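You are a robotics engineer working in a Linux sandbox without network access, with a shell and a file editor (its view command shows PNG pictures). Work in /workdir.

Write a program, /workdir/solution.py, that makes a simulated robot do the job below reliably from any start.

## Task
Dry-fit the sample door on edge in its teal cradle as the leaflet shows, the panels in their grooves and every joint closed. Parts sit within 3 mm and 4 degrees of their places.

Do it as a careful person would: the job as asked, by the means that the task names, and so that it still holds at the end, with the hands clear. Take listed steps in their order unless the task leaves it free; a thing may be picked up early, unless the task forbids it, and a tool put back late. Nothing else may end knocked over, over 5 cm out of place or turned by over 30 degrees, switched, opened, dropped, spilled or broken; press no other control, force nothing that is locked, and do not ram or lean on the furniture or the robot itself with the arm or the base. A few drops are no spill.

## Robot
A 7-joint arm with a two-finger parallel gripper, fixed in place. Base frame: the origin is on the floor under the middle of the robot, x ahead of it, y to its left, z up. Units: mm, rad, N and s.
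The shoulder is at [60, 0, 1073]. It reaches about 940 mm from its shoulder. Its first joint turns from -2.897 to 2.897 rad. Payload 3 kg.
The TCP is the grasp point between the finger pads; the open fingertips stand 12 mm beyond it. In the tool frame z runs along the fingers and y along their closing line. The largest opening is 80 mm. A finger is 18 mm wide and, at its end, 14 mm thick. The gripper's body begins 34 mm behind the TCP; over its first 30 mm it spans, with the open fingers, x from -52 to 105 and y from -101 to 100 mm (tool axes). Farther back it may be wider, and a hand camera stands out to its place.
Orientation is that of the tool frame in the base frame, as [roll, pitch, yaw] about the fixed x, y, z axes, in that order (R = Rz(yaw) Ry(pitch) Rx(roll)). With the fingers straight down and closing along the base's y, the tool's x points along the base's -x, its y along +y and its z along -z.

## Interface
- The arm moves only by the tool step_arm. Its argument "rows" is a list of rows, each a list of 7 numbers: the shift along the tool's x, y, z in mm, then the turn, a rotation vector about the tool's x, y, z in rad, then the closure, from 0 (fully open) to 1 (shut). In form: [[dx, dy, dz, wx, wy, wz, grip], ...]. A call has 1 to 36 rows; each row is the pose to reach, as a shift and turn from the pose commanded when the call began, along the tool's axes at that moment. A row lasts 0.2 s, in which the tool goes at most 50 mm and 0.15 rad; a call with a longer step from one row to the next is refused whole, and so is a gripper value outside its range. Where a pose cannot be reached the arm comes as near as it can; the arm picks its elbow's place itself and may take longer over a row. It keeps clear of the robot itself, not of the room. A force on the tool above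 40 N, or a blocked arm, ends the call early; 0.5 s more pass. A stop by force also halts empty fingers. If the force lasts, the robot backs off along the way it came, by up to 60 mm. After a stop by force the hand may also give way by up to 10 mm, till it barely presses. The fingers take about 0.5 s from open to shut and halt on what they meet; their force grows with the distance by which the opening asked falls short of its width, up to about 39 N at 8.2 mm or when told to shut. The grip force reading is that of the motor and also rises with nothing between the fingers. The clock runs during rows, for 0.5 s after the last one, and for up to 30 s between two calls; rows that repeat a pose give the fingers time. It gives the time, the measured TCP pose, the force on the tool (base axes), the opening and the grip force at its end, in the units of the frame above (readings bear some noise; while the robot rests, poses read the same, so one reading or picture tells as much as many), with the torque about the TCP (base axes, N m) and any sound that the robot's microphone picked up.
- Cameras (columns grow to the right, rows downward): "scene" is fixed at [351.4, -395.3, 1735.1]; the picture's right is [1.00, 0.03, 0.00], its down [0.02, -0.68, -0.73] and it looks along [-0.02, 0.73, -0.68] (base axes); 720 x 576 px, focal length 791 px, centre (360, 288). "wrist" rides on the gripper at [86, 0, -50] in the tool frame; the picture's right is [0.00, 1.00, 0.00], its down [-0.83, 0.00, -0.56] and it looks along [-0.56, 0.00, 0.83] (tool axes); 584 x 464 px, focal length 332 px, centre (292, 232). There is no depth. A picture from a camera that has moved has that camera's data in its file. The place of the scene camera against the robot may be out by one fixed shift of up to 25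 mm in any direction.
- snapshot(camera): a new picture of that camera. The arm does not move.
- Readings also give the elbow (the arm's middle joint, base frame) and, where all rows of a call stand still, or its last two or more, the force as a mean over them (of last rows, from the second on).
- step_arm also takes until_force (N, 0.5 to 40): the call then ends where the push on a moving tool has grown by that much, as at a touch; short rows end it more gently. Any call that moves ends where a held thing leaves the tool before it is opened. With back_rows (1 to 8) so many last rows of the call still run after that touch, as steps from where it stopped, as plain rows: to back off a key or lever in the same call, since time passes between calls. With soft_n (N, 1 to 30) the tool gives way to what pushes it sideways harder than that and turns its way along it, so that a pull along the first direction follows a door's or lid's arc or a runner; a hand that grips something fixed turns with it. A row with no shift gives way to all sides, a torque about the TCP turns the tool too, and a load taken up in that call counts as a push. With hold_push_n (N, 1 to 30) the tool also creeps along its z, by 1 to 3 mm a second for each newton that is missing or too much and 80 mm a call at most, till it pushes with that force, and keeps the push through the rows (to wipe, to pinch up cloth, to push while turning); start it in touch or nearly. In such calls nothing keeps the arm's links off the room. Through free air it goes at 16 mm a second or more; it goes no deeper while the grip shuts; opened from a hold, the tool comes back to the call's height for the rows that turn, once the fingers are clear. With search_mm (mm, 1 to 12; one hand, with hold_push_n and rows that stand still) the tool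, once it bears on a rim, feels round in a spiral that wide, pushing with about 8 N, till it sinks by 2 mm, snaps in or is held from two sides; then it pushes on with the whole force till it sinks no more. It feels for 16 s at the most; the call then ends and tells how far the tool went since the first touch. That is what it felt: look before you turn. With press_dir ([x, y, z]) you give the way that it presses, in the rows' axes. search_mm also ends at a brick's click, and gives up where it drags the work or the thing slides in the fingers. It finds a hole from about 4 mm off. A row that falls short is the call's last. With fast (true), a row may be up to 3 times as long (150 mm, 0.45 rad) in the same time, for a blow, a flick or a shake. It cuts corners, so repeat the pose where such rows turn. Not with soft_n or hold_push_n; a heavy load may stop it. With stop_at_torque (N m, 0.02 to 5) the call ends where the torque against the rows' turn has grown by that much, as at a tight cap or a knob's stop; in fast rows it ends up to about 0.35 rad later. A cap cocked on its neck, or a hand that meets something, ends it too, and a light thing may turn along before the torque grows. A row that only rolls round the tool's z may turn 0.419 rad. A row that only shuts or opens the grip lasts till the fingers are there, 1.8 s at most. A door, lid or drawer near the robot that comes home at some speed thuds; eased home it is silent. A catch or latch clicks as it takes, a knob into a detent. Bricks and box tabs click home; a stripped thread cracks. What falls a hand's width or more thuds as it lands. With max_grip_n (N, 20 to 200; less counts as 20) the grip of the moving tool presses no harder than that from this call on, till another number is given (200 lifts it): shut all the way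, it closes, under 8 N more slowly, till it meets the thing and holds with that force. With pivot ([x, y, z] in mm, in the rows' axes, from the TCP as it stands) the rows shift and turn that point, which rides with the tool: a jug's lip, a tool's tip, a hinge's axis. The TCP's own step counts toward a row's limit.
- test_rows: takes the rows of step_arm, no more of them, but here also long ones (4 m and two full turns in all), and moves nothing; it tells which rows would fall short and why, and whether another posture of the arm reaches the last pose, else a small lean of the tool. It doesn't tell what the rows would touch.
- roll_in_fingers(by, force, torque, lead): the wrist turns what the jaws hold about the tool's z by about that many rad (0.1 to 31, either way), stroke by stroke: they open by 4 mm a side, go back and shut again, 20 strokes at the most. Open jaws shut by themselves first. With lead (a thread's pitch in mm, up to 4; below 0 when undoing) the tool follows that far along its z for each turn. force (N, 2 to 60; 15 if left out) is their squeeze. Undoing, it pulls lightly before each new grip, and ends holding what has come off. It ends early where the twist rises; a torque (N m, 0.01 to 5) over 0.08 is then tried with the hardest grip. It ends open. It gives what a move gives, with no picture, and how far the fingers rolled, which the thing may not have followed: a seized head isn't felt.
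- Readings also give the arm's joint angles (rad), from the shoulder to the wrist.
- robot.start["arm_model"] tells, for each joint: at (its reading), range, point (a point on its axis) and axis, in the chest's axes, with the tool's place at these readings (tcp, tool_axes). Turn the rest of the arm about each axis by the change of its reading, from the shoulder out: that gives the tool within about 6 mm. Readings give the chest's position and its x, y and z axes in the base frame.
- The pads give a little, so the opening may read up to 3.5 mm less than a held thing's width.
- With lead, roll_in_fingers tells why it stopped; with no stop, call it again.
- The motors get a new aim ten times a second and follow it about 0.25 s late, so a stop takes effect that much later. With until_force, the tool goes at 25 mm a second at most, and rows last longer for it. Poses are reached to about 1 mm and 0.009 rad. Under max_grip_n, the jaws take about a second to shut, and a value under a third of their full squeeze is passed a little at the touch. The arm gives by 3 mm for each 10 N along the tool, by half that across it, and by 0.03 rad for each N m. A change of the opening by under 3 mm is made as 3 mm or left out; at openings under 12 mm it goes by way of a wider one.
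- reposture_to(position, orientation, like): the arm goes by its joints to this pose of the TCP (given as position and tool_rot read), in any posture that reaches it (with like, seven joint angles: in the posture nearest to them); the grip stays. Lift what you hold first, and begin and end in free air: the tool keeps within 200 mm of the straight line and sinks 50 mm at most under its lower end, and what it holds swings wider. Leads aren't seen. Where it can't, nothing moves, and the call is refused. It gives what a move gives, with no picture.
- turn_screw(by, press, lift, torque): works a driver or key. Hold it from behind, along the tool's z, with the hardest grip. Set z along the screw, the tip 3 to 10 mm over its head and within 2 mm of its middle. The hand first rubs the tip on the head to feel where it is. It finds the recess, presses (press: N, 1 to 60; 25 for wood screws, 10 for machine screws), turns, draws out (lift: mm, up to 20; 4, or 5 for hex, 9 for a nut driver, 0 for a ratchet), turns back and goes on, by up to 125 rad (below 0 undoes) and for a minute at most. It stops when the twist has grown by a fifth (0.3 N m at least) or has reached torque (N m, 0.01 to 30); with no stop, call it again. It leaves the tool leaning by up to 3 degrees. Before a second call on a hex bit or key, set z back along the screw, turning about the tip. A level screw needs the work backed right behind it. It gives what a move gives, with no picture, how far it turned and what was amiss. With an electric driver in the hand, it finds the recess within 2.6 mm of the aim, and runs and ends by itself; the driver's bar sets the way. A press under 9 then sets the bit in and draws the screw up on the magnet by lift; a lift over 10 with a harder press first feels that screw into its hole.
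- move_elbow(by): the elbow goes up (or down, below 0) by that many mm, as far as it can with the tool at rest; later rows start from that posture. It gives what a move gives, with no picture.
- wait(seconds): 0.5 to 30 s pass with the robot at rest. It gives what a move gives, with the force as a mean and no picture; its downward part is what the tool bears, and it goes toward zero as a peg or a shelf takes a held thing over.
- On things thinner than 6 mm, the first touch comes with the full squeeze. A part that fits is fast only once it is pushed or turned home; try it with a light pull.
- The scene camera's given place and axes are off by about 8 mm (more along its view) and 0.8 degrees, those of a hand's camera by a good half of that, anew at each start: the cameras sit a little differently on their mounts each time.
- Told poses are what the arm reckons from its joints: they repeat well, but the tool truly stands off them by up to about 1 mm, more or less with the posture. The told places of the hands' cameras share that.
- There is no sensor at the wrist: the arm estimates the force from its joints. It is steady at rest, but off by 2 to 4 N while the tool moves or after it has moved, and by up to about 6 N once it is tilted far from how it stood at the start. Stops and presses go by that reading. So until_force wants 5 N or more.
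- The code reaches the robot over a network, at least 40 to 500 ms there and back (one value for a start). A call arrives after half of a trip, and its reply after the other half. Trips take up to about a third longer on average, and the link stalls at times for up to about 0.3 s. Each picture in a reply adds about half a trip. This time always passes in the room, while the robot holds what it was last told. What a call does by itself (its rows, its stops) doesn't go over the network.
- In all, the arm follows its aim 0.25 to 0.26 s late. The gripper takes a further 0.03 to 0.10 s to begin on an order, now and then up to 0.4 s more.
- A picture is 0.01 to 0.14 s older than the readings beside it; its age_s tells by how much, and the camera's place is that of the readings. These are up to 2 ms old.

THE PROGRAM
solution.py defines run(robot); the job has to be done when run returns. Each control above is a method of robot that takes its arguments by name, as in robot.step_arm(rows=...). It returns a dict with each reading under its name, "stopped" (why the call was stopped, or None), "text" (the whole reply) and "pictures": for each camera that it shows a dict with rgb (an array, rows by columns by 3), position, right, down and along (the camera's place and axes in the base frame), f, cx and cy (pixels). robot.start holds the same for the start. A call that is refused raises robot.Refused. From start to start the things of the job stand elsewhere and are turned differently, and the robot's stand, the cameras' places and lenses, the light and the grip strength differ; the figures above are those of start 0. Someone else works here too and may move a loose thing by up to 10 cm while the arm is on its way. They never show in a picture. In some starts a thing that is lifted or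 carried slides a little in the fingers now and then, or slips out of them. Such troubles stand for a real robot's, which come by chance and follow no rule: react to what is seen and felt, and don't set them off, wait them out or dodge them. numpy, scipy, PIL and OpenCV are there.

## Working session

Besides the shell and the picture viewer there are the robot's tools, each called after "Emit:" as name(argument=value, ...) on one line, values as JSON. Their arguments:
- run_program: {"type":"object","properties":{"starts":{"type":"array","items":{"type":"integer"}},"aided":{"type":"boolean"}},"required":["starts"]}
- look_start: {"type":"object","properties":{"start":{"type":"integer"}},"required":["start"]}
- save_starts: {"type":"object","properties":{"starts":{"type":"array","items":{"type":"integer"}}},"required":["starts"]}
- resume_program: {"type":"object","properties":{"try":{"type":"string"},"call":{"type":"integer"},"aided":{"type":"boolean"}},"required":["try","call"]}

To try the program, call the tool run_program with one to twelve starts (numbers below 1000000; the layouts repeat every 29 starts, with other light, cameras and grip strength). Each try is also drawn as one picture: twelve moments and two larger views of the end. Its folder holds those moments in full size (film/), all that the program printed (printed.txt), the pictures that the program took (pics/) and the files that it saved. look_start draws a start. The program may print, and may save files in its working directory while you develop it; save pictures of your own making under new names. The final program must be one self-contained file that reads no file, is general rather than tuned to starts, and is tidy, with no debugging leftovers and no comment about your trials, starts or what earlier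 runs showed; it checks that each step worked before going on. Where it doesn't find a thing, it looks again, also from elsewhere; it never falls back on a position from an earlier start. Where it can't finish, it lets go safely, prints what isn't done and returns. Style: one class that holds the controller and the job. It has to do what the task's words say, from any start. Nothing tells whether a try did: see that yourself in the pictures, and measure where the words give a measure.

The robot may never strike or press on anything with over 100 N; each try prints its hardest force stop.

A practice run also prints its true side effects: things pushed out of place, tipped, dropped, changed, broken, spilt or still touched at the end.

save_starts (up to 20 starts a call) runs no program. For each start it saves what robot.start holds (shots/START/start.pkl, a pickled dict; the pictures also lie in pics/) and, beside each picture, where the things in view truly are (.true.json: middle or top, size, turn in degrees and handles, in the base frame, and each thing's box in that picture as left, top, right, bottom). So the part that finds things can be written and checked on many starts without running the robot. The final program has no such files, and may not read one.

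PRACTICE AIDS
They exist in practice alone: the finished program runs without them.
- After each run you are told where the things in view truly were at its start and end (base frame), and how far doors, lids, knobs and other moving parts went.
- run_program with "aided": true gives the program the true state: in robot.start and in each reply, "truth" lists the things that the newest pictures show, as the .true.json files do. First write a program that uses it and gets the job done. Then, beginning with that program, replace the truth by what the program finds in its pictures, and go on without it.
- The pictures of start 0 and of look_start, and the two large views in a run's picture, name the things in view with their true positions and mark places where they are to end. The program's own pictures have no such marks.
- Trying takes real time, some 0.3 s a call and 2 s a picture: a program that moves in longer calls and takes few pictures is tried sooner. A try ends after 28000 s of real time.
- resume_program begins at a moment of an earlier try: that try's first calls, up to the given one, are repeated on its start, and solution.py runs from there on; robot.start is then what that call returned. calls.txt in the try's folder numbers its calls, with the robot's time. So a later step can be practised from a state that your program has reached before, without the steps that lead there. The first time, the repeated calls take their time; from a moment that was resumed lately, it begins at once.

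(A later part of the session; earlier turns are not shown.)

Emit:
run_program(starts=[2,4,5,6,8,10,16,19,20,22,23,25], aided=true)

```text
start 2: the program ran to its end; ended at 801 s after 421 calls; force stops 0; side effects: none; picture: runs/017_start2/film.png
truly, at the start (base frame, mm): door stile middle [489.0, 258.0, 754.0], turned 93.0 degrees; door stile middle [720.0, 190.0, 754.0], turned -90.0 degrees; end rail middle [447.0, 531.0, 741.0], turned -76.0 degrees; mid rail middle [688.0, 518.0, 741.0], turned 77.0 degrees; end rail middle [525.0, 622.0, 741.0], turned -49.0 degrees; door panel middle [550.0, -120.0, 796.0], turned -90.0 degrees; door panel middle [660.0, -120.0, 796.0], turned -90.0 degrees
truly, at the end (base frame, mm): door stile middle [610.0, 190.0, 764.0], turned 90.0 degrees; door stile middle [705.0, 63.0, 741.0], turned -88.0 degrees; end rail middle [610.0, 328.0, 842.0], turned -90.0 degrees; mid rail middle [610.0, 191.0, 842.0], turned -90.0 degrees; end rail middle [610.0, 54.0, 842.0], turned 90.0 degrees; door panel middle [610.0, 122.0, 841.0], turned -90.0 degrees; door panel middle [610.0, 260.0, 841.0], turned -90.0 degrees; door cradle middle [610.0, 190.0, 777.0], turned -90.0 degrees; sample door kit board middle [610.0, 190.0, 743.0], turned -90.0 degrees; sample door leaflet middle [887.0, 166.0, 853.0], turned -88.0 degrees
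Mishap: the end rail would not go in.
Mishap: the top stile slipped out of the fingers.
Mishap: the top stile can't be gripped.
Mishap: the top stile can't be gripped.
Mishap: the top stile can't be gripped.
Mishap: the top stile can't be gripped.
Mishap: the top stile can't be gripped.
Mishap: the top stile can't be gripped.
Mishap: the top stile can't be gripped.
Not done: top stile.
calls 421 real 978 | 421 END top stile 9

start 4: the program ran to its end; ended at 628 s after 350 calls; force stops 0; side effects: none; picture: runs/017_start4/film.png
truly, at the start (base frame, mm): door stile middle [187.0, 527.0, 754.0], turned -45.0 degrees; door stile middle [339.0, 679.0, 754.0], turned -45.0 degrees; end rail middle [-6.0, 699.0, 741.0], turned -114.0 degrees; mid rail middle [-81.0, 734.0, 741.0], turned -33.0 degrees; end rail middle [103.0, 517.0, 738.0], turned -114.0 degrees; door panel middle [438.0, 339.0, 796.0], turned -45.0 degrees; door panel middle [516.0, 417.0, 796.0], turned -45.0 degrees; door cradle middle [262.0, 601.0, 777.0], turned -45.0 degrees; sample door kit board middle [262.0, 601.0, 743.0], turned -45.0 degrees
truly, at the end (base frame, mm): door stile middle [261.0, 602.0, 764.0], turned -45.0 degrees; door stile middle [263.0, 601.0, 919.0], turned -45.0 degrees; end rail middle [359.0, 505.0, 842.0], turned 135.0 degrees; mid rail middle [261.0, 602.0, 842.0], turned 135.0 degrees; end rail middle [164.0, 699.0, 842.0], turned -45.0 degrees; door panel middle [310.0, 553.0, 841.0], turned -45.0 degrees; door panel middle [213.0, 650.0, 841.0], turned -45.0 degrees; door cradle middle [262.0, 601.0, 777.0], turned -45.0 degrees; sample door kit board middle [262.0, 601.0, 743.0], turned -45.0 degrees
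The door is dry-fitted.
calls 350 real 794 | 350 END  0

start 5: the program ran to its end; ended at 548 s after 363 calls; force stops 0; side effects: none; picture: runs/017_start5/film.png
truly, at the start (base frame, mm): door stile middle [478.0, 198.0, 754.0], turned 111.0 degrees; door stile middle [720.0, 190.0, 754.0], turned -90.0 degrees; end rail middle [451.0, 487.0, 741.0], turned -127.0 degrees; mid rail middle [604.0, 567.0, 741.0], turned 179.0 degrees; end rail middle [673.0, 432.0, 753.0], turned -78.0 degrees; door panel middle [550.0, -120.0, 796.0], turned -90.0 degrees; door panel middle [660.0, -120.0, 796.0], turned -90.0 degrees
truly, at the end (base frame, mm): door stile middle [610.0, 189.0, 764.0], turned 90.0 degrees; door stile middle [610.0, 189.0, 919.0], turned -90.0 degrees; end rail middle [610.0, 328.0, 842.0], turned -90.0 degrees; mid rail middle [610.0, 191.0, 842.0], turned 90.0 degrees; end rail middle [610.0, 53.0, 842.0], turned 90.0 degrees; door panel middle [610.0, 123.0, 841.0], turned -90.0 degrees; door panel middle [610.0, 260.0, 841.0], turned -90.0 degrees; door cradle middle [610.0, 190.0, 777.0], turned -90.0 degrees; sample door kit board middle [610.0, 190.0, 743.0], turned -90.0 degrees
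The door is dry-fitted.
calls 363 real 749 | 363 END  0

start 6: the program ran to its end; ended at 655 s after 342 calls; force stops 0; side effects: none; picture: runs/017_start6/film.png
truly, at the start (base frame, mm): door stile middle [359.0, 355.0, 754.0], turned -46.0 degrees; door stile middle [481.0, 608.0, 754.0], turned -45.0 degrees; end rail middle [180.0, 541.0, 741.0], turned -65.0 degrees; mid rail middle [121.0, 637.0, 741.0], turned -163.0 degrees; end rail middle [284.0, 828.0, 741.0], turned -95.0 degrees; door panel middle [580.0, 269.0, 796.0], turned -45.0 degrees; door panel middle [658.0, 346.0, 796.0], turned -45.0 degrees
truly, at the end (base frame, mm): door stile middle [403.0, 531.0, 764.0], turned -45.0 degrees; door stile middle [404.0, 530.0, 919.0], turned -45.0 degrees; end rail middle [305.0, 628.0, 842.0], turned -45.0 degrees; mid rail middle [403.0, 531.0, 842.0], turned -45.0 degrees; end rail middle [500.0, 434.0, 842.0], turned 135.0 degrees; door panel middle [451.0, 482.0, 841.0], turned -45.0 degrees; door panel middle [354.0, 579.0, 841.0], turned -45.0 degrees; door cradle middle [403.0, 530.0, 777.0], turned -45.0 degrees; sample door kit board middle [403.0, 530.0, 743.0], turned -45.0 degrees
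Mishap: the top stile slipped out of the fingers.
The door is dry-fitted.
calls 342 real 860 | 342 END  1

start 8: the program ran to its end; ended at 433 s after 281 calls; force stops 0; side effects: none; picture: runs/017_start8/film.png
truly, at the start (base frame, mm): door stile middle [364.0, 350.0, 754.0], turned -45.0 degrees; door stile middle [516.0, 502.0, 754.0], turned -45.0 degrees; end rail middle [297.0, 653.0, 757.0], turned -7.0 degrees; mid rail middle [110.0, 607.0, 741.0], turned 47.0 degrees; end rail middle [350.0, 712.0, 741.0], turned 168.0 degrees; door panel middle [615.0, 163.0, 796.0], turned -45.0 degrees; door panel middle [693.0, 240.0, 796.0], turned -45.0 degrees; door cradle middle [438.0, 424.0, 777.0], turned -45.0 degrees; sample door kit board middle [438.0, 424.0, 743.0], turned -45.0 degrees
truly, at the end (base frame, mm): door stile middle [439.0, 424.0, 764.0], turned -45.0 degrees; door stile middle [438.0, 425.0, 919.0], turned -45.0 degrees; end rail middle [341.0, 522.0, 842.0], turned -45.0 degrees; mid rail middle [438.0, 425.0, 842.0], turned -45.0 degrees; end rail middle [535.0, 328.0, 842.0], turned 135.0 degrees; door panel middle [487.0, 376.0, 841.0], turned -45.0 degrees; door panel middle [389.0, 474.0, 841.0], turned -45.0 degrees; door cradle middle [438.0, 424.0, 777.0], turned -45.0 degrees; sample door kit board middle [438.0, 424.0, 743.0], turned -45.0 degrees
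The door is dry-fitted.
calls 281 real 594 | 281 END  0

start 10: the program ran to its end; ended at 487 s after 293 calls; force stops 0; side effects: none; picture: runs/017_start10/film.png
truly, at the start (base frame, mm): door stile middle [293.0, 491.0, 754.0], turned -45.0 degrees; door stile middle [445.0, 643.0, 754.0], turned -45.0 degrees; end rail middle [17.0, 768.0, 741.0], turned 26.0 degrees; mid rail middle [182.0, 504.0, 737.0], turned 45.0 degrees; end rail middle [107.0, 591.0, 740.0], turned 150.0 degrees; door panel middle [544.0, 304.0, 796.0], turned -45.0 degrees; door panel middle [622.0, 382.0, 796.0], turned -45.0 degrees; door cradle middle [368.0, 566.0, 777.0], turned -45.0 degrees; sample door kit board middle [368.0, 566.0, 743.0], turned -45.0 degrees
truly, at the end (base frame, mm): door stile middle [368.0, 566.0, 764.0], turned -45.0 degrees; door stile middle [368.0, 566.0, 919.0], turned -45.0 degrees; end rail middle [466.0, 469.0, 842.0], turned 135.0 degrees; mid rail middle [368.0, 567.0, 842.0], turned 135.0 degrees; end rail middle [271.0, 664.0, 842.0], turned -45.0 degrees; door panel middle [416.0, 518.0, 841.0], turned -45.0 degrees; door panel middle [319.0, 615.0, 841.0], turned -45.0 degrees; door cradle middle [368.0, 566.0, 777.0], turned -45.0 degrees; sample door kit board middle [368.0, 566.0, 743.0], turned -45.0 degrees
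Mishap: the mid rail is no longer where it was.
The door is dry-fitted.
calls 293 real 634 | 293 END  1

start 16: the program ran to its end; ended at 803 s after 395 calls; force stops 1, the hardest at 40 N; side effects: none; picture: runs/017_start16/film.png
truly, at the start (base frame, mm): door stile middle [293.0, 421.0, 754.0], turned -45.0 degrees; door stile middle [445.0, 573.0, 754.0], turned -45.0 degrees; end rail middle [181.0, 805.0, 741.0], turned -17.0 degrees; mid rail middle [294.0, 768.0, 741.0], turned 49.0 degrees; end rail middle [37.0, 692.0, 748.0], turned -135.0 degrees; door panel middle [544.0, 233.0, 796.0], turned -45.0 degrees; door panel middle [622.0, 311.0, 796.0], turned -45.0 degrees; door cradle middle [368.0, 495.0, 777.0], turned -45.0 degrees; sample door kit board middle [368.0, 495.0, 743.0], turned -45.0 degrees; sample door leaflet middle [551.0, 679.0, 853.0], turned -45.0 degrees
truly, at the end (base frame, mm): door stile middle [368.0, 495.0, 764.0], turned -45.0 degrees; door stile middle [368.0, 495.0, 919.0], turned -45.0 degrees; end rail middle [271.0, 593.0, 842.0], turned -45.0 degrees; mid rail middle [367.0, 496.0, 842.0], turned -45.0 degrees; end rail middle [464.0, 398.0, 842.0], turned 134.0 degrees; door panel middle [416.0, 447.0, 841.0], turned -45.0 degrees; door panel middle [319.0, 544.0, 841.0], turned -45.0 degrees; door cradle middle [368.0, 495.0, 777.0], turned -45.0 degrees; sample door kit board middle [368.0, 495.0, 743.0], turned -45.0 degrees
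Mishap: the mid rail is no longer where it was.
Mishap: the end rail would not go in.
The door is dry-fitted.
calls 395 real 944 | 395 END  2

start 19: the program ran to its end; ended at 631 s after 362 calls; force stops 0; side effects: none; picture: runs/017_start19/film.png
truly, at the start (base frame, mm): door stile middle [562.0, 119.0, 754.0], turned 95.0 degrees; door stile middle [820.0, 90.0, 754.0], turned -90.0 degrees; end rail middle [837.0, 389.0, 743.0], turned -57.0 degrees; mid rail middle [574.0, 479.0, 741.0], turned -129.0 degrees; end rail middle [643.0, 482.0, 756.0], turned 174.0 degrees; door panel middle [650.0, -220.0, 796.0], turned -90.0 degrees; door panel middle [760.0, -220.0, 796.0], turned -90.0 degrees
truly, at the end (base frame, mm): door stile middle [710.0, 89.0, 764.0], turned 90.0 degrees; door stile middle [710.0, 89.0, 919.0], turned -90.0 degrees; end rail middle [710.0, 228.0, 842.0], turned -90.0 degrees; mid rail middle [710.0, 90.0, 842.0], turned 90.0 degrees; end rail middle [710.0, -48.0, 842.0], turned 90.0 degrees; door panel middle [710.0, 22.0, 841.0], turned -90.0 degrees; door panel middle [710.0, 159.0, 841.0], turned -90.0 degrees; door cradle middle [710.0, 90.0, 777.0], turned -90.0 degrees; sample door kit board middle [710.0, 90.0, 743.0], turned -90.0 degrees
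Mishap: the end rail is no longer where it was.
The door is dry-fitted.
calls 362 real 810 | 362 END  1

start 20: the program ran to its end; ended at 657 s after 380 calls; force stops 0; side effects: none; picture: runs/017_start20/film.png
truly, at the start (base frame, mm): door stile middle [501.0, 305.0, 754.0], turned -30.0 degrees; door stile middle [481.0, 679.0, 754.0], turned -45.0 degrees; end rail middle [11.0, 781.0, 741.0], turned 167.0 degrees; mid rail middle [56.0, 749.0, 741.0], turned 170.0 degrees; end rail middle [129.0, 668.0, 741.0], turned -113.0 degrees; door panel middle [580.0, 339.0, 796.0], turned -45.0 degrees; door panel middle [658.0, 417.0, 796.0], turned -45.0 degrees
truly, at the end (base frame, mm): door stile middle [403.0, 602.0, 764.0], turned -45.0 degrees; door stile middle [404.0, 601.0, 919.0], turned -45.0 degrees; end rail middle [500.0, 505.0, 842.0], turned 135.0 degrees; mid rail middle [403.0, 602.0, 842.0], turned -45.0 degrees; end rail middle [306.0, 699.0, 842.0], turned -45.0 degrees; door panel middle [451.0, 554.0, 841.0], turned -45.0 degrees; door panel middle [354.0, 650.0, 841.0], turned -45.0 degrees; door cradle middle [403.0, 601.0, 777.0], turned -45.0 degrees; sample door kit board middle [403.0, 601.0, 743.0], turned -45.0 degrees
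Mishap: the end rail slipped out of the fingers.
Mishap: the mid rail slipped out of the fingers.
The door is dry-fitted.
calls 380 real 835 | 380 END  2

start 22: the program ran to its end; ended at 423 s after 244 calls; force stops 0; side effects: none; picture: runs/017_start22/film.png
truly, at the start (base frame, mm): door stile middle [346.0, 375.0, 754.0], turned 126.0 degrees; door stile middle [481.0, 537.0, 754.0], turned -45.0 degrees; end rail middle [301.0, 750.0, 741.0], turned 139.0 degrees; mid rail middle [195.0, 780.0, 741.0], turned -50.0 degrees; end rail middle [110.0, 558.0, 741.0], turned -107.0 degrees; door panel middle [580.0, 198.0, 796.0], turned -45.0 degrees; door panel middle [658.0, 276.0, 796.0], turned -45.0 degrees
truly, at the end (base frame, mm): door stile middle [403.0, 460.0, 764.0], turned 135.0 degrees; door stile middle [404.0, 459.0, 919.0], turned -45.0 degrees; end rail middle [305.0, 557.0, 842.0], turned -45.0 degrees; mid rail middle [402.0, 460.0, 842.0], turned 135.0 degrees; end rail middle [500.0, 363.0, 842.0], turned 135.0 degrees; door panel middle [451.0, 412.0, 841.0], turned -45.0 degrees; door panel middle [354.0, 509.0, 841.0], turned -45.0 degrees; door cradle middle [403.0, 460.0, 777.0], turned -45.0 degrees; sample door kit board middle [403.0, 460.0, 743.0], turned -45.0 degrees
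The door is dry-fitted.
calls 244 real 573 | 244 END  0

start 23: the program ran to its end; ended at 530 s after 390 calls; force stops 0; side effects: none; picture: runs/017_start23/film.png
truly, at the start (base frame, mm): door stile middle [320.0, 325.0, 754.0], turned -38.0 degrees; door stile middle [445.0, 502.0, 754.0], turned -45.0 degrees; end rail middle [208.0, 733.0, 741.0], turned 63.0 degrees; mid rail middle [-21.0, 636.0, 741.0], turned -133.0 degrees; end rail middle [85.0, 739.0, 741.0], turned -40.0 degrees; door panel middle [544.0, 163.0, 796.0], turned -45.0 degrees; door panel middle [622.0, 240.0, 796.0], turned -45.0 degrees; door cradle middle [368.0, 424.0, 777.0], turned -45.0 degrees; sample door kit board middle [368.0, 424.0, 743.0], turned -45.0 degrees
truly, at the end (base frame, mm): door stile middle [368.0, 424.0, 764.0], turned -45.0 degrees; door stile middle [368.0, 424.0, 919.0], turned -45.0 degrees; end rail middle [465.0, 327.0, 842.0], turned 135.0 degrees; mid rail middle [367.0, 424.0, 842.0], turned 135.0 degrees; end rail middle [270.0, 521.0, 842.0], turned -45.0 degrees; door panel middle [416.0, 376.0, 841.0], turned -45.0 degrees; door panel middle [319.0, 473.0, 841.0], turned -45.0 degrees; door cradle middle [368.0, 424.0, 777.0], turned -45.0 degrees; sample door kit board middle [368.0, 424.0, 743.0], turned -45.0 degrees
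Mishap: the end rail would not go in.
The door is dry-fitted.
calls 390 real 712 | 390 END  1

start 25: the program ran to its end; ended at 572 s after 369 calls; force stops 0; side effects: none; picture: runs/017_start25/film.png
truly, at the start (base frame, mm): door stile middle [339.0, 361.0, 754.0], turned 128.0 degrees; door stile middle [516.0, 502.0, 754.0], turned -45.0 degrees; end rail middle [157.0, 529.0, 741.0], turned -132.0 degrees; mid rail middle [55.0, 631.0, 741.0], turned 31.0 degrees; end rail middle [345.0, 666.0, 741.0], turned 34.0 degrees; door panel middle [615.0, 163.0, 796.0], turned -45.0 degrees; door panel middle [693.0, 240.0, 796.0], turned -45.0 degrees
truly, at the end (base frame, mm): door stile middle [439.0, 424.0, 764.0], turned 135.0 degrees; door stile middle [440.0, 424.0, 919.0], turned -45.0 degrees; end rail middle [341.0, 522.0, 842.0], turned -45.0 degrees; mid rail middle [439.0, 425.0, 842.0], turned 135.0 degrees; end rail middle [536.0, 327.0, 842.0], turned 135.0 degrees; door panel middle [487.0, 376.0, 841.0], turned -45.0 degrees; door panel middle [390.0, 474.0, 841.0], turned -45.0 degrees; door cradle middle [438.0, 424.0, 777.0], turned -45.0 degrees; sample door kit board middle [438.0, 424.0, 743.0], turned -45.0 degrees
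The door is dry-fitted.
calls 369 real 764 | 369 END  0
```

```bash
cd /workdir/dev && python slips.py 017 && for s in 2 16 23; do echo == $s; n=$(grep -n "would not go in" ../runs/017_start$s/log.txt | head -1 | cut -d: -f1); sed -n "$((n-16)),$((n+12))p" ../runs/017_start$s/log.txt | cut -c1-200; done
```

```text
017_start10 
017_start16 72 shift end rail g45 [ 2.  1. -0.] tilt0; 189 shift mid rail g45 [ 2. -0.  1.] tilt180
017_start19 
017_start2 306 DROP stile +216 at[116.  61. 241.] repo S 
017_start20 91 shift end rail g46 [-2.  2.  5.] tilt84; 94 shift end rail g46 [-1.  2.  2.] tilt87; 112 DROP end rail +141 at[-63. -88. 157.] repo S ; 252 DROP mid rail +50 at[ 55.   1. 196.] step S 
017_start22 
017_start23 
017_start25 
017_start4 
017_start5 169 shift mid rail g19 [-1. -0. 29.] tilt1; 267 shift end rail g19 [ 1.  0. 19.] tilt0
017_start6 42 DROP stile +42 at[ -1. 110.  71.] step S ; 69 shift stile g19 [-1.  1. 18.] tilt178; 164 shift end rail g45 [2. 1. 0.] tilt1
017_start8 
== 2
51 hold top stile 0.83 [-0.05 -0.05 -0.38 -0.03 0.61 -0.02] [215.7 95.4 31.3]
53 lower [-0.41 0.61 -0.79] [-1.4 -0.2 0.7] True
55 STEP left end rail
55 pick end rail 1.3 72 [-342.1 -163.2 7.5] [0 -6.5 30 -100.8 100.8 41.8]
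61 hover end rail 0.74 [0.34 -0.76 0.06 1.9 -0.05 -1.4] [-341.8 -163.2 8.3]
65 gap 45 34.2 [-2.5 -0.5 -0.3]
71 hold end rail 0.64 [-2.5 0.13 -3.1 -0.4 4.4 0.37] [-137.1 -2.6 197.5]
74 hold end rail 0.66 [-2.6 -0.04 -2.8 -0.37 4.3 0.31] [-137.6 -0.12 162.4]
76 lower [-0.24 0.33 5.6] [-0.7 0 -0.7] True
79 lower [-0.43 -0.57 5.6] [1.3 0.1 0.5] True
82 lower [0.15 -0.32 14.2] [0.5 0.7 -1.4] True
85 lower [-0.06 0.14 5.4] [0.7 0.5 -0.5] True
88 lower [0.74 0.24 5.8] [-0.6 -3 1] True
91 lower [-0.17 0.24 14.5] [-0.9 0.1 -2.3] True
94 lower [0.23 -0.76 14.8] [-0.4 1.1 0.1] True
97 lower [0.32 -0.13 5.6] [0.1 0.6 -0.4] True
98 MISHAP the end rail would not go in
104 hold end rail 0.54 [-1.9 -0.43 -2.8 -0.04 4.3 0.02] [-341.6 -163.5 51.8]
107 hold end rail 0.55 [-2.3 0.06 -3.1 -0.06 4.2 0.01] [-342.7 -162.5 20.4]
109 lower [0.27 0.04 2.7] [-1.8 -1.1 0.1] True
115 inspect bottom stile 0.89 [0.03 -0.08 32.5] 0.07 True
126 stock [bot[0 -0 32]0.83 pan[311 -60 64]0.78 pan[311 51 64]0.80 top[219 96 21]0.86 mid[-328 78 10]0.86 end[-432 -85 10]0.64 end[-340 -170 8]0.73]
126 STEP left end rail
126 pick end rail 0.5 72 [-340.1 -169.9 7.8] [0 -4 30 -100.8 100.8 41.8]
129 hover end rail 0.82 [0.04 0.38 -0.09 0.65 0.06 -0.23] [-340 -169.8 7.4]
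133 gap 45 34 [-2.4 -1.3 -0.2]
139 hold end rail 0.81 [0.26 -0.2 0.5 0.05 0.01 0.07] [-136.9 -0.37 193.3]
142 hold end rail 0.85 [0.12 -0.3 0.48 0.08 0.28 0.08] [-137.7 0.17 162.1]
144 lower [0.56 0.55 0.17] [0 0.2 0.7] True
== 16
223 inspect panel 0.6 [-68.5 -0.09 109.4] 0.02 True
223 inspect bottom stile 0.59 [-0.01 0.03 32.5] 0.06 True
223 STEP right end rail
223 pick end rail 3 72 [-373.3 -94.8 16.2] [0 -4 0 -60.4 74.5 60.4]
226 hover end rail 0.5 [-0.03 -0.66 -0.45 0.18 0.04 0.44] [-373.8 -94.9 16.9]
230 gap 46.5 23.6 [2.2 -0.7 3]
237 hold end rail 0.22 [-0.15 0.27 -0.94 0.01 -0.33 -0.14] [-0.12 -117.5 48.8]
240 hold end rail 0.19 [-0.18 0.46 -0.57 -0.02 -0.11 -0.03] [-0.56 -117.9 19.2]
242 lower [-0 0.01 4.2] [0.2 0.4 0.9] True
245 lower [0.42 0.35 4.2] [0 0.2 0.8] True
248 lower [-0.07 0.73 4.3] [0.3 -0.7 0.3] True
251 lower [-0.1 0.22 4.3] [0.6 0.1 1.2] True
254 lower [-0.14 0.72 4.4] [-0.8 0.1 2.2] True
257 lower [0.62 0.04 4.4] [-0.2 -0.7 1.5] True
260 lower [0.66 0.4 4.2] [-0.1 -0.4 -0.5] True
263 lower [0.3 0.44 4.3] [0.5 0.4 1.1] True
264 MISHAP the end rail would not go in
271 hold end rail 0.16 [0.34 0.56 -0.31 -0.02 -0.52 0.04] [-374.3 -95 56.8]
274 hold end rail 0.17 [0.54 0.38 -0.18 -0.02 -0.16 0.12] [-374.7 -94.9 25]
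276 lower [-0.26 -0.24 2.1] [-0.2 0.9 1] True
282 inspect end rail 0.6 [-137.6 0.06 110] 0.09 True
282 inspect mid rail 0.62 [-0.8 -0.12 109.9] 0.02 True
282 inspect panel 0.59 [-71.3 -0.08 109.4] 0.02 True
282 inspect bottom stile 0.6 [-0.01 0.07 32.5] 0.06 True
293 stock [pan[-71 -0 109]0.73 bot[-0 0 33]0.73 end[-138 0 110]0.71 mid[-1 -0 110]0.69 pan[311 -60 64]0.62 top[213 96 20]0.79 end[-374 -96 16]0.67]
293 STEP right end rail
293 pick end rail 3 72 [-374 -96.5 16] [0 -4 0 -60.4 74.5 60.4]
297 hover end rail 0.53 [-0.11 -0.65 -0.4 0.46 -0.05 0.49] [-374.4 -96.6 16.6]
301 gap 46.9 24.1 [1.2 -1.3 3.6]
== 23
95 REFUSED reposture_to it found no way there; nothing moved
97 REFUSED reposture_to it found no way there; nothing moved
98 REFUSED reposture_to it found no way there; nothing moved
101 REFUSED reposture_to it found no way there; nothing moved
103 REFUSED reposture_to it found no way there; nothing moved
105 REFUSED reposture_to it found no way there; nothing moved
109 hold end rail 0.81 [1.2 0.36 0.63 -0.1 0.06 -0.12] [-136.8 -0.75 183]
112 hold end rail 0.83 [0.85 0.1 0.73 -0.14 -0.03 -0.12] [-137.5 -0.13 161.1]
114 lower [-0.01 0.01 50.1] [0 -1.5 -0.1] True
117 lower [0.48 0.13 48] [0.1 -1.3 1.2] True
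120 lower [-0.08 0.3 59.7] [-0.1 -0.6 1.2] True
123 lower [-0.25 0.5 58] [-1.2 -2.2 1.5] True
126 lower [-0.2 0.5 63.7] [-0.2 -0.8 0.7] True
129 lower [-0.22 0.61 55.7] [0.7 -0.8 0.7] True
132 lower [0.77 4.2 65.1] [-0.1 -1.5 1] True
135 lower [0.94 0.71 68.3] [0.4 -1.8 1] True
136 MISHAP the end rail would not go in
138 REFUSED reposture_to it found no way there; nothing moved
139 REFUSED reposture_to it found no way there; nothing moved
141 REFUSED reposture_to it found no way there; nothing moved
142 REFUSED reposture_to it found no way there; nothing moved
144 REFUSED reposture_to it found no way there; nothing moved
146 REFUSED reposture_to it found no way there; nothing moved
147 REFUSED reposture_to it found no way there; nothing moved
148 REFUSED reposture_to it found no way there; nothing moved
150 lower [0.63 -0.35 267.1] [-0.3 -1.5 0.8] True
157 inspect bottom stile 0.83 [-0.05 -0.05 32.5] 0.06 True
162 REFUSED reposture_to it found no way there; nothing moved
164 REFUSED reposture_to it found no way there; nothing moved
```

```bash
cd /workdir/dev && grep -h -E "short|REFUSED" ../runs/017_*/log.txt | cut -c1-170 | head -30; echo; grep -h " lower " ../runs/017_*/log.txt | awk '{print $5}' | tr -d ']' | sort -n | tr '\n' ' '
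```

```text
67 REFUSED reposture_to it found no way there; nothing moved
69 REFUSED reposture_to it found no way there; nothing moved
71 REFUSED reposture_to it found no way there; nothing moved
73 REFUSED reposture_to it found no way there; nothing moved
68 REFUSED reposture_to it found no way there; nothing moved
308 short [3.8 -0.33 3.2 -0.37 0.11 0.29] [0.2 -0.8 -2.7]
67 REFUSED reposture_to it found no way there; nothing moved
5 REFUSED reposture_to it found no way there; nothing moved
7 REFUSED reposture_to it found no way there; nothing moved
8 REFUSED reposture_to it found no way there; nothing moved
10 REFUSED reposture_to it found no way there; nothing moved
12 REFUSED reposture_to it found no way there; nothing moved
13 REFUSED reposture_to it found no way there; nothing moved
15 REFUSED reposture_to it found no way there; nothing moved
69 REFUSED reposture_to it found no way there; nothing moved
71 REFUSED reposture_to it found no way there; nothing moved
73 REFUSED reposture_to it found no way there; nothing moved
74 REFUSED reposture_to it found no way there; nothing moved
76 REFUSED reposture_to it found no way there; nothing moved
86 REFUSED reposture_to it found no way there; nothing moved
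88 REFUSED reposture_to it found no way there; nothing moved
89 REFUSED reposture_to it found no way there; nothing moved
91 REFUSED reposture_to it found no way there; nothing moved
93 REFUSED reposture_to it found no way there; nothing moved
95 REFUSED reposture_to it found no way there; nothing moved
97 REFUSED reposture_to it found no way there; nothing moved
98 REFUSED reposture_to it found no way there; nothing moved
101 REFUSED reposture_to it found no way there; nothing moved
103 REFUSED reposture_to it found no way there; nothing moved
105 REFUSED reposture_to it found no way there; nothing moved

-3.4 -3 -2.2 -2.2 -1.9 -1.8 -1.7 -1.7 -1.5 -1.5 -1.3 -1.3 -1.2 -1.1 -1.1 -1.1 -1.1 -1 -0.79 -0.71 -0.56 -0.56 -0.54 -0.49 -0.49 -0.48 -0.46 -0.41 -0.36 -0.27 -0.25 -0.11 -0.11 -0.06 -0.02 0.01 0.04 0.04 0.1 0.1 0.14 0.15 0.16 0.16 0.17 0.17 0.18 0.18 0.2 0.2 0.22 0.23 0.25 0.26 0.27 0.27 0.29 0.29 0.32 0.32 0.33 0.36 0.36 0.38 0.39 0.39 0.43 0.45 0.46 0.46 0.47 0.47 0.48 0.48 0.48 0.49 0.53 0.54 0.56 0.56 0.56 0.56 0.58 0.63 0.63 0.64 0.65 0.65 0.66 0.66 0.68 0.69 0.7 0.71 0.72 0.72 0.74 0.74 0.75 0.75 0.75 0.77 0.78 0.79 0.81 0.83 0.84 0.85 0.86 0.91 0.92 0.93 0.97 1 1 1 1 1 1.1 1.1 1.1 1.1 1.2 1.2 1.3 1.4 1.4 1.5 1.5 1.5 1.5 1.6 1.6 1.6 1.7 1.7 1.8 1.9 1.9 2.1 2.5 2.7 2.9 3.4 3.7 4.2 4.2 4.2 4.3 4.3 4.3 4.4 4.4 5.4 5.6 5.6 5.6 5.8 14.2 14.5 14.8 16.4 16.4 16.6 16.6 16.7 16.7 16.8 17 17 18.3 18.4 18.4 18.5 18.6 18.6 26.5 27.1 27.4 27.5 27.5 27.8 28.4 28.4 28.6 28.9 28.9 29.1 48 50.1 55.7 58 59.7 63.7 65.1 68.3 267.1 
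```

```bash
cd /workdir/dev && grep -c REFUSED ../runs/017_*/log.txt | tr '\n' ' '; echo; sed -n 1,200p ../runs/017_start23/log.txt | grep -v -E "inspect|REFUSED" | cut -c1-200 | head -50; cat cj.py; python cj.py 017_start23 78 116
```

```text
../runs/017_start10/log.txt:4 ../runs/017_start16/log.txt:1 ../runs/017_start19/log.txt:0 ../runs/017_start2/log.txt:0 ../runs/017_start20/log.txt:0 ../runs/017_start22/log.txt:1 ../runs/017_start23/log.txt:36 ../runs/017_start25/log.txt:4 ../runs/017_start4/log.txt:9 ../runs/017_start5/log.txt:2 ../runs/017_start6/log.txt:0 ../runs/017_start8/log.txt:2 
21 kit [0.78 5853] [-1.4 -1.9 2.9 -0.31 0.13 0.26] lea[16 182 -11]0.84
21 stock [pan[310 -60 65]0.74 pan[311 51 64]0.79 top[0 111 21]0.86 bot[36 -104 23]0.78 end[-331 105 9]0.78 end[-423 22 10]0.72 mid[-425 -125 10]0.76]
21 STEP bottom stile
21 pick bottom stile 0 41 [36.2 -104.1 23] [0 0 4.5 180 0 0]
24 hover bottom stile 0.91 [-0.1 0.02 0.1 -0.02 -0.12 0.1] [36.1 -104 23.1]
28 gap 19 41 [-0.8 1.3 1]
34 hold bottom stile 0.91 [-0.02 -0.56 -0.29 -0.11 0.26 -0.11] [0.39 0.82 152.6]
37 hold bottom stile 0.89 [0.01 0 0.06 -0.03 -0.16 -0.06] [0.17 -0.47 120.5]
39 lower [-0.09 0.53 0.71] [-1 -1 1] True
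45 STEP left end rail
45 pick top stile 0 41 [0.21 110.6 21.2] [0 0 4.5 180 0 0]
48 hover top stile 0.77 [-1.5 -0.39 -0.03 0.16 0.41 -0.13] [-1.3 110.2 21.1]
52 gap 19 41 [-1.1 -0.5 1.9]
58 hold top stile 0.6 [-0.09 0.07 -0.31 0 1.1 -0.06] [217.2 95.6 62.7]
61 hold top stile 0.62 [-0.05 0.24 0.06 0.04 0.59 -0.02] [215.2 95 30.9]
63 lower [0.16 0.17 -1.7] [-0.1 -0.6 0.4] True
65 STEP left end rail
65 pick end rail 4.7 72 [-422.8 22.3 9.8] [0 -9 -40 -35.2 -35.2 -84.9]
79 hover end rail 0.74 [0.37 -0.15 0.67 0.01 0.19 -1.3] [-422.5 23.1 9.9]
83 gap 45.1 41.1 [-0.2 -0.6 2.1]
109 hold end rail 0.81 [1.2 0.36 0.63 -0.1 0.06 -0.12] [-136.8 -0.75 183]
112 hold end rail 0.83 [0.85 0.1 0.73 -0.14 -0.03 -0.12] [-137.5 -0.13 161.1]
114 lower [-0.01 0.01 50.1] [0 -1.5 -0.1] True
117 lower [0.48 0.13 48] [0.1 -1.3 1.2] True
120 lower [-0.08 0.3 59.7] [-0.1 -0.6 1.2] True
123 lower [-0.25 0.5 58] [-1.2 -2.2 1.5] True
126 lower [-0.2 0.5 63.7] [-0.2 -0.8 0.7] True
129 lower [-0.22 0.61 55.7] [0.7 -0.8 0.7] True
132 lower [0.77 4.2 65.1] [-0.1 -1.5 1] True
135 lower [0.94 0.71 68.3] [0.4 -1.8 1] True
136 MISHAP the end rail would not go in
150 lower [0.63 -0.35 267.1] [-0.3 -1.5 0.8] True
175 stock [bot[-0 -0 32]0.78 pan[311 -60 65]0.76 pan[311 51 64]0.76 top[218 96 21]0.86 end[-331 105 9]0.78 end[-121 141 10]0.76 mid[-425 -125 10]0.74]
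175 STEP left end rail
175 pick end rail 1.8 72 [-121 141 9.6] [0 6.5 -15 58.1 -58.1 75.7]
178 hover end rail 0.82 [0.67 0.41 0.37 0.26 0.11 -1.1] [-121.1 141.8 10]
182 gap 44.4 40.6 [0 0.3 1.3]
188 hold end rail 0.6 [-0.02 0.11 -0.26 -0.03 -0.48 0.01] [0.01 -117.2 49.2]
191 hold end rail 0.64 [-0.11 0.1 -1.3 0.06 -0.82 -0.23] [0.31 -117.6 18.4]
193 lower [0.34 0.79 2.5] [-0.5 0.9 -0.4] True
195 STEP left end rail
195 pick end rail 4 72 [0.34 -117.2 12] [0 4 30 97.5 97.5 -45.5]
201 hover end rail 0.77 [0.49 -1.6 0.73 0.21 0.06 0.64] [0.82 -117.9 10.4]
205 gap 45.1 40.7 [-1.4 -1.9 6.1]
213 hold end rail 0.82 [1.7 -0.17 0.45 -0.3 -0.42 0.28] [-137.9 0.01 183.1]
216 hold end rail 0.82 [1.5 0.45 0.68 -0.26 -0.58 0.33] [-137.7 -0.02 151.6]
218 lower [-0.06 0.33 0.38] [-0.5 -0.5 4.3] True
225 STEP left end rail
225 pick end rail 0 41 [-138 0.04 110] [0 0 37 180 0 0]
227 hover end rail 0.66 [-0.36 0.46 0.26 -0.02 -0.11 -0.29] [-137.7 -0.43 110.2]
from replay import *
R=pickle.load(open(rundir(sys.argv[1])+'/rec.pkl','rb'))
for i in range(int(sys.argv[2]),int(sys.argv[3])+1):
    n,k,r=R['calls'][i-1]
    if n=='snapshot': print(i,'snap'); continue
    a=(np.round(k['position']),np.round(k['like'],2)) if n=='reposture_to' else np.round(k['rows'][-1],2) if 'rows' in k else k
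    print(i,n[:4],a,'->',r[:60] if isinstance(r,str) else (np.round(r['position']),np.round(r['joint angles'],2),r['time_s'],r['finger_gap'],(r['stopped'] or '')[:150]))
78 step [-29.19   1.48  29.14   0.     0.     0.     0.  ] -> (array([ 59., 708., 820.]), array([ 2.12,  0.85, -0.64,  1.8 , -1.11,  0.13, -1.13]), 103.3, 79.7, '')
79 snap
80 step [0.  0.  0.  0.  0.  0.  0.1] -> (array([ 59., 708., 820.]), array([ 2.12,  0.85, -0.64,  1.8 , -1.11,  0.13, -1.13]), 104.7, 71.8, '')
81 step [-23.82   1.09  24.43  -0.02  -0.    -0.01   0.1 ] -> (array([ 60., 708., 786.]), array([ 2.12,  0.94, -0.64,  1.75, -1.12,  0.12, -1.08]), 105.7, 71.8, '')
82 step [-24.74   0.46  24.75  -0.    -0.     0.     0.1 ] -> (array([ 59., 708., 750.]), array([ 2.14,  1.04, -0.67,  1.7 , -1.1 ,  0.08, -1.02]), 108.0, 71.8, '')
83 step [0. 0. 0. 0. 0. 0. 1.] -> (array([ 59., 708., 750.]), array([ 2.14,  1.04, -0.67,  1.7 , -1.1 ,  0.08, -1.02]), 109.7, 45.1, '')
84 step [ 28.28  -0.53 -28.29  -0.    -0.     0.     1.  ] -> (array([ 59., 708., 791.]), array([ 2.12,  0.93, -0.64,  1.76, -1.1 ,  0.12, -1.1 ]), 111.3, 45.1, '')
85 step [ 49.79  -0.93 -49.8   -0.    -0.    -0.     1.  ] -> (array([ 59., 708., 860.]), array([ 2.09,  0.73, -0.58,  1.84, -1.08,  0.21, -1.25]), 112.5, 45.1, '')
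86 repo (array([148., 698., 981.]), array([ 2.27,  0.59, -0.8 ,  2.04,  0.48,  0.02, -1.26])) -> it found no way there; nothing moved
87 repo (array([ 83., 716., 921.]), array([ 2.18,  0.66, -0.69,  1.94, -0.3 ,  0.11, -1.26])) -> (array([ 83., 716., 921.]), array([ 2.18,  0.66, -0.7 ,  1.94, -0.27,  0.11, -1.28]), 114.4, 45.1, '')
88 repo (array([148., 698., 981.]), array([ 2.27,  0.59, -0.8 ,  2.04,  0.48,  0.02, -1.26])) -> it found no way there; nothing moved
89 repo (array([112., 713., 954.]), array([ 2.23,  0.63, -0.75,  1.99,  0.1 ,  0.06, -1.27])) -> it found no way there; nothing moved
90 repo (array([ 97., 715., 938.]), array([ 2.21,  0.65, -0.72,  1.96, -0.08,  0.09, -1.28])) -> (array([ 97., 716., 938.]), array([ 2.19,  0.64, -0.71,  1.96, -0.13,  0.09, -1.24]), 115.7, 45.1, '')
91 repo (array([112., 713., 954.]), array([ 2.23,  0.63, -0.75,  1.99,  0.1 ,  0.06, -1.27])) -> it found no way there; nothing moved
92 step [19.46 -6.01 -8.64  0.02 -0.01  0.2   1.  ] -> (array([112., 713., 954.]), array([ 2.18,  0.6 , -0.71,  1.99, -0.06,  0.07, -1.14]), 116.9, 45.1, '')
93 repo (array([148., 698., 981.]), array([ 2.27,  0.59, -0.8 ,  2.04,  0.48,  0.02, -1.26])) -> it found no way there; nothing moved
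94 repo (array([129., 708., 968.]), array([ 2.22,  0.6 , -0.76,  2.01,  0.21,  0.04, -1.2 ])) -> (array([129., 708., 968.]), array([ 2.22,  0.6 , -0.76,  2.01,  0.19,  0.04, -1.19]), 118.1, 45.1, '')
95 repo (array([148., 698., 981.]), array([ 2.27,  0.59, -0.8 ,  2.04,  0.48,  0.02, -1.26])) -> it found no way there; nothing moved
96 step [22.09 -8.29 -9.41  0.03 -0.    0.2   1.  ] -> (array([148., 698., 981.]), array([ 2.22,  0.56, -0.78,  2.05,  0.26,  0.01, -1.09]), 119.3, 45.1, '')
97 repo (array([264., 515., 975.]), array([ 2.46,  0.46, -1.02,  2.23,  2.03, -0.17, -1.27])) -> it found no way there; nothing moved
98 repo (array([ 230.,  630., 1008.]), array([ 2.34,  0.51, -0.9 ,  2.14,  1.15, -0.08, -1.18])) -> it found no way there; nothing moved
99 repo (array([ 191.,  672., 1001.]), array([ 2.28,  0.54, -0.84,  2.1 ,  0.71, -0.04, -1.14])) -> (array([ 190.,  673., 1001.]), array([ 2.26,  0.52, -0.83,  2.11,  0.62, -0.05, -1.06]), 120.8, 45.1, '')
100 repo (array([ 230.,  630., 1008.]), array([ 2.34,  0.51, -0.9 ,  2.14,  1.15, -0.08, -1.18])) -> (array([ 231.,  630., 1008.]), array([ 2.31,  0.48, -0.87,  2.17,  1.03, -0.11, -1.09]), 122.1, 45.1, '')
101 repo (array([264., 515., 975.]), array([ 2.46,  0.46, -1.02,  2.23,  2.03, -0.17, -1.27])) -> it found no way there; nothing moved
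102 repo (array([260., 575., 999.]), array([ 2.38,  0.47, -0.95,  2.2 ,  1.53, -0.14, -1.18])) -> (array([260., 575., 999.]), array([ 2.3 ,  0.42, -0.86,  2.21,  1.46, -0.19, -1.14]), 123.5, 45.1, '')
103 repo (array([264., 515., 975.]), array([ 2.46,  0.46, -1.02,  2.23,  2.03, -0.17, -1.27])) -> it found no way there; nothing moved
104 repo (array([267., 543., 987.]), array([ 2.38,  0.44, -0.94,  2.22,  1.75, -0.18, -1.21])) -> (array([266., 543., 987.]), array([ 2.43,  0.47, -0.99,  2.23,  1.73, -0.16, -1.17]), 124.7, 45.1, '')
105 repo (array([264., 515., 975.]), array([ 2.46,  0.46, -1.02,  2.23,  2.03, -0.17, -1.27])) -> it found no way there; nothing moved
106 step [ 26.59 -12.78  -8.04   0.03   0.02   0.2    1.  ] -> (array([264., 515., 975.]), array([ 2.43,  0.45, -1.01,  2.19,  2.21, -0.18, -1.47]), 126.5, 45.1, '')
107 step [14.14 -0.   14.14 -0.   -0.    0.    1.  ] -> (array([265., 514., 955.]), array([ 2.39,  0.52, -1.04,  2.12,  2.63, -0.14, -1.89]), 128.0, 45.1, '')
108 snap
109 snap
110 step [21.77 -0.04 22.16  0.    0.    0.    1.  ] -> (array([264., 515., 934.]), array([ 2.36,  0.57, -1.03,  2.11,  2.77, -0.1 , -2.  ]), 130.3, 45.1, "stopped in row 4: the arm was blocked (arm near the robot's body); the commanded pose is now the measured one")
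111 snap
112 snap
113 step [-0.02  0.22  0.01  0.    0.    0.    1.  ] -> (array([264., 515., 934.]), array([ 2.36,  0.57, -1.03,  2.11,  2.77, -0.1 , -2.  ]), 131.4, 45.1, '')
114 step [41.01  0.03 41.14 -0.    0.    0.    1.  ] -> (array([264., 515., 932.]), array([ 2.36,  0.57, -1.03,  2.11,  2.77, -0.1 , -2.  ]), 132.3, 45.1, "stopped in row 2: the arm was blocked (arm near the robot's body); the commanded pose is now the measured one")
115 step [-8.47 -0.01 -8.5  -0.    0.    0.    1.  ] -> (array([264., 515., 944.]), array([ 2.37,  0.54, -1.04,  2.11,  2.74, -0.13, -2.  ]), 133.5, 45.1, '')
116 step [-0.79  0.    1.33  0.   -0.   -0.    1.  ] -> (array([265., 516., 944.]), array([ 2.36,  0.54, -1.03,  2.11,  2.74, -0.13, -2.  ]), 134.3, 45.1, '')
```

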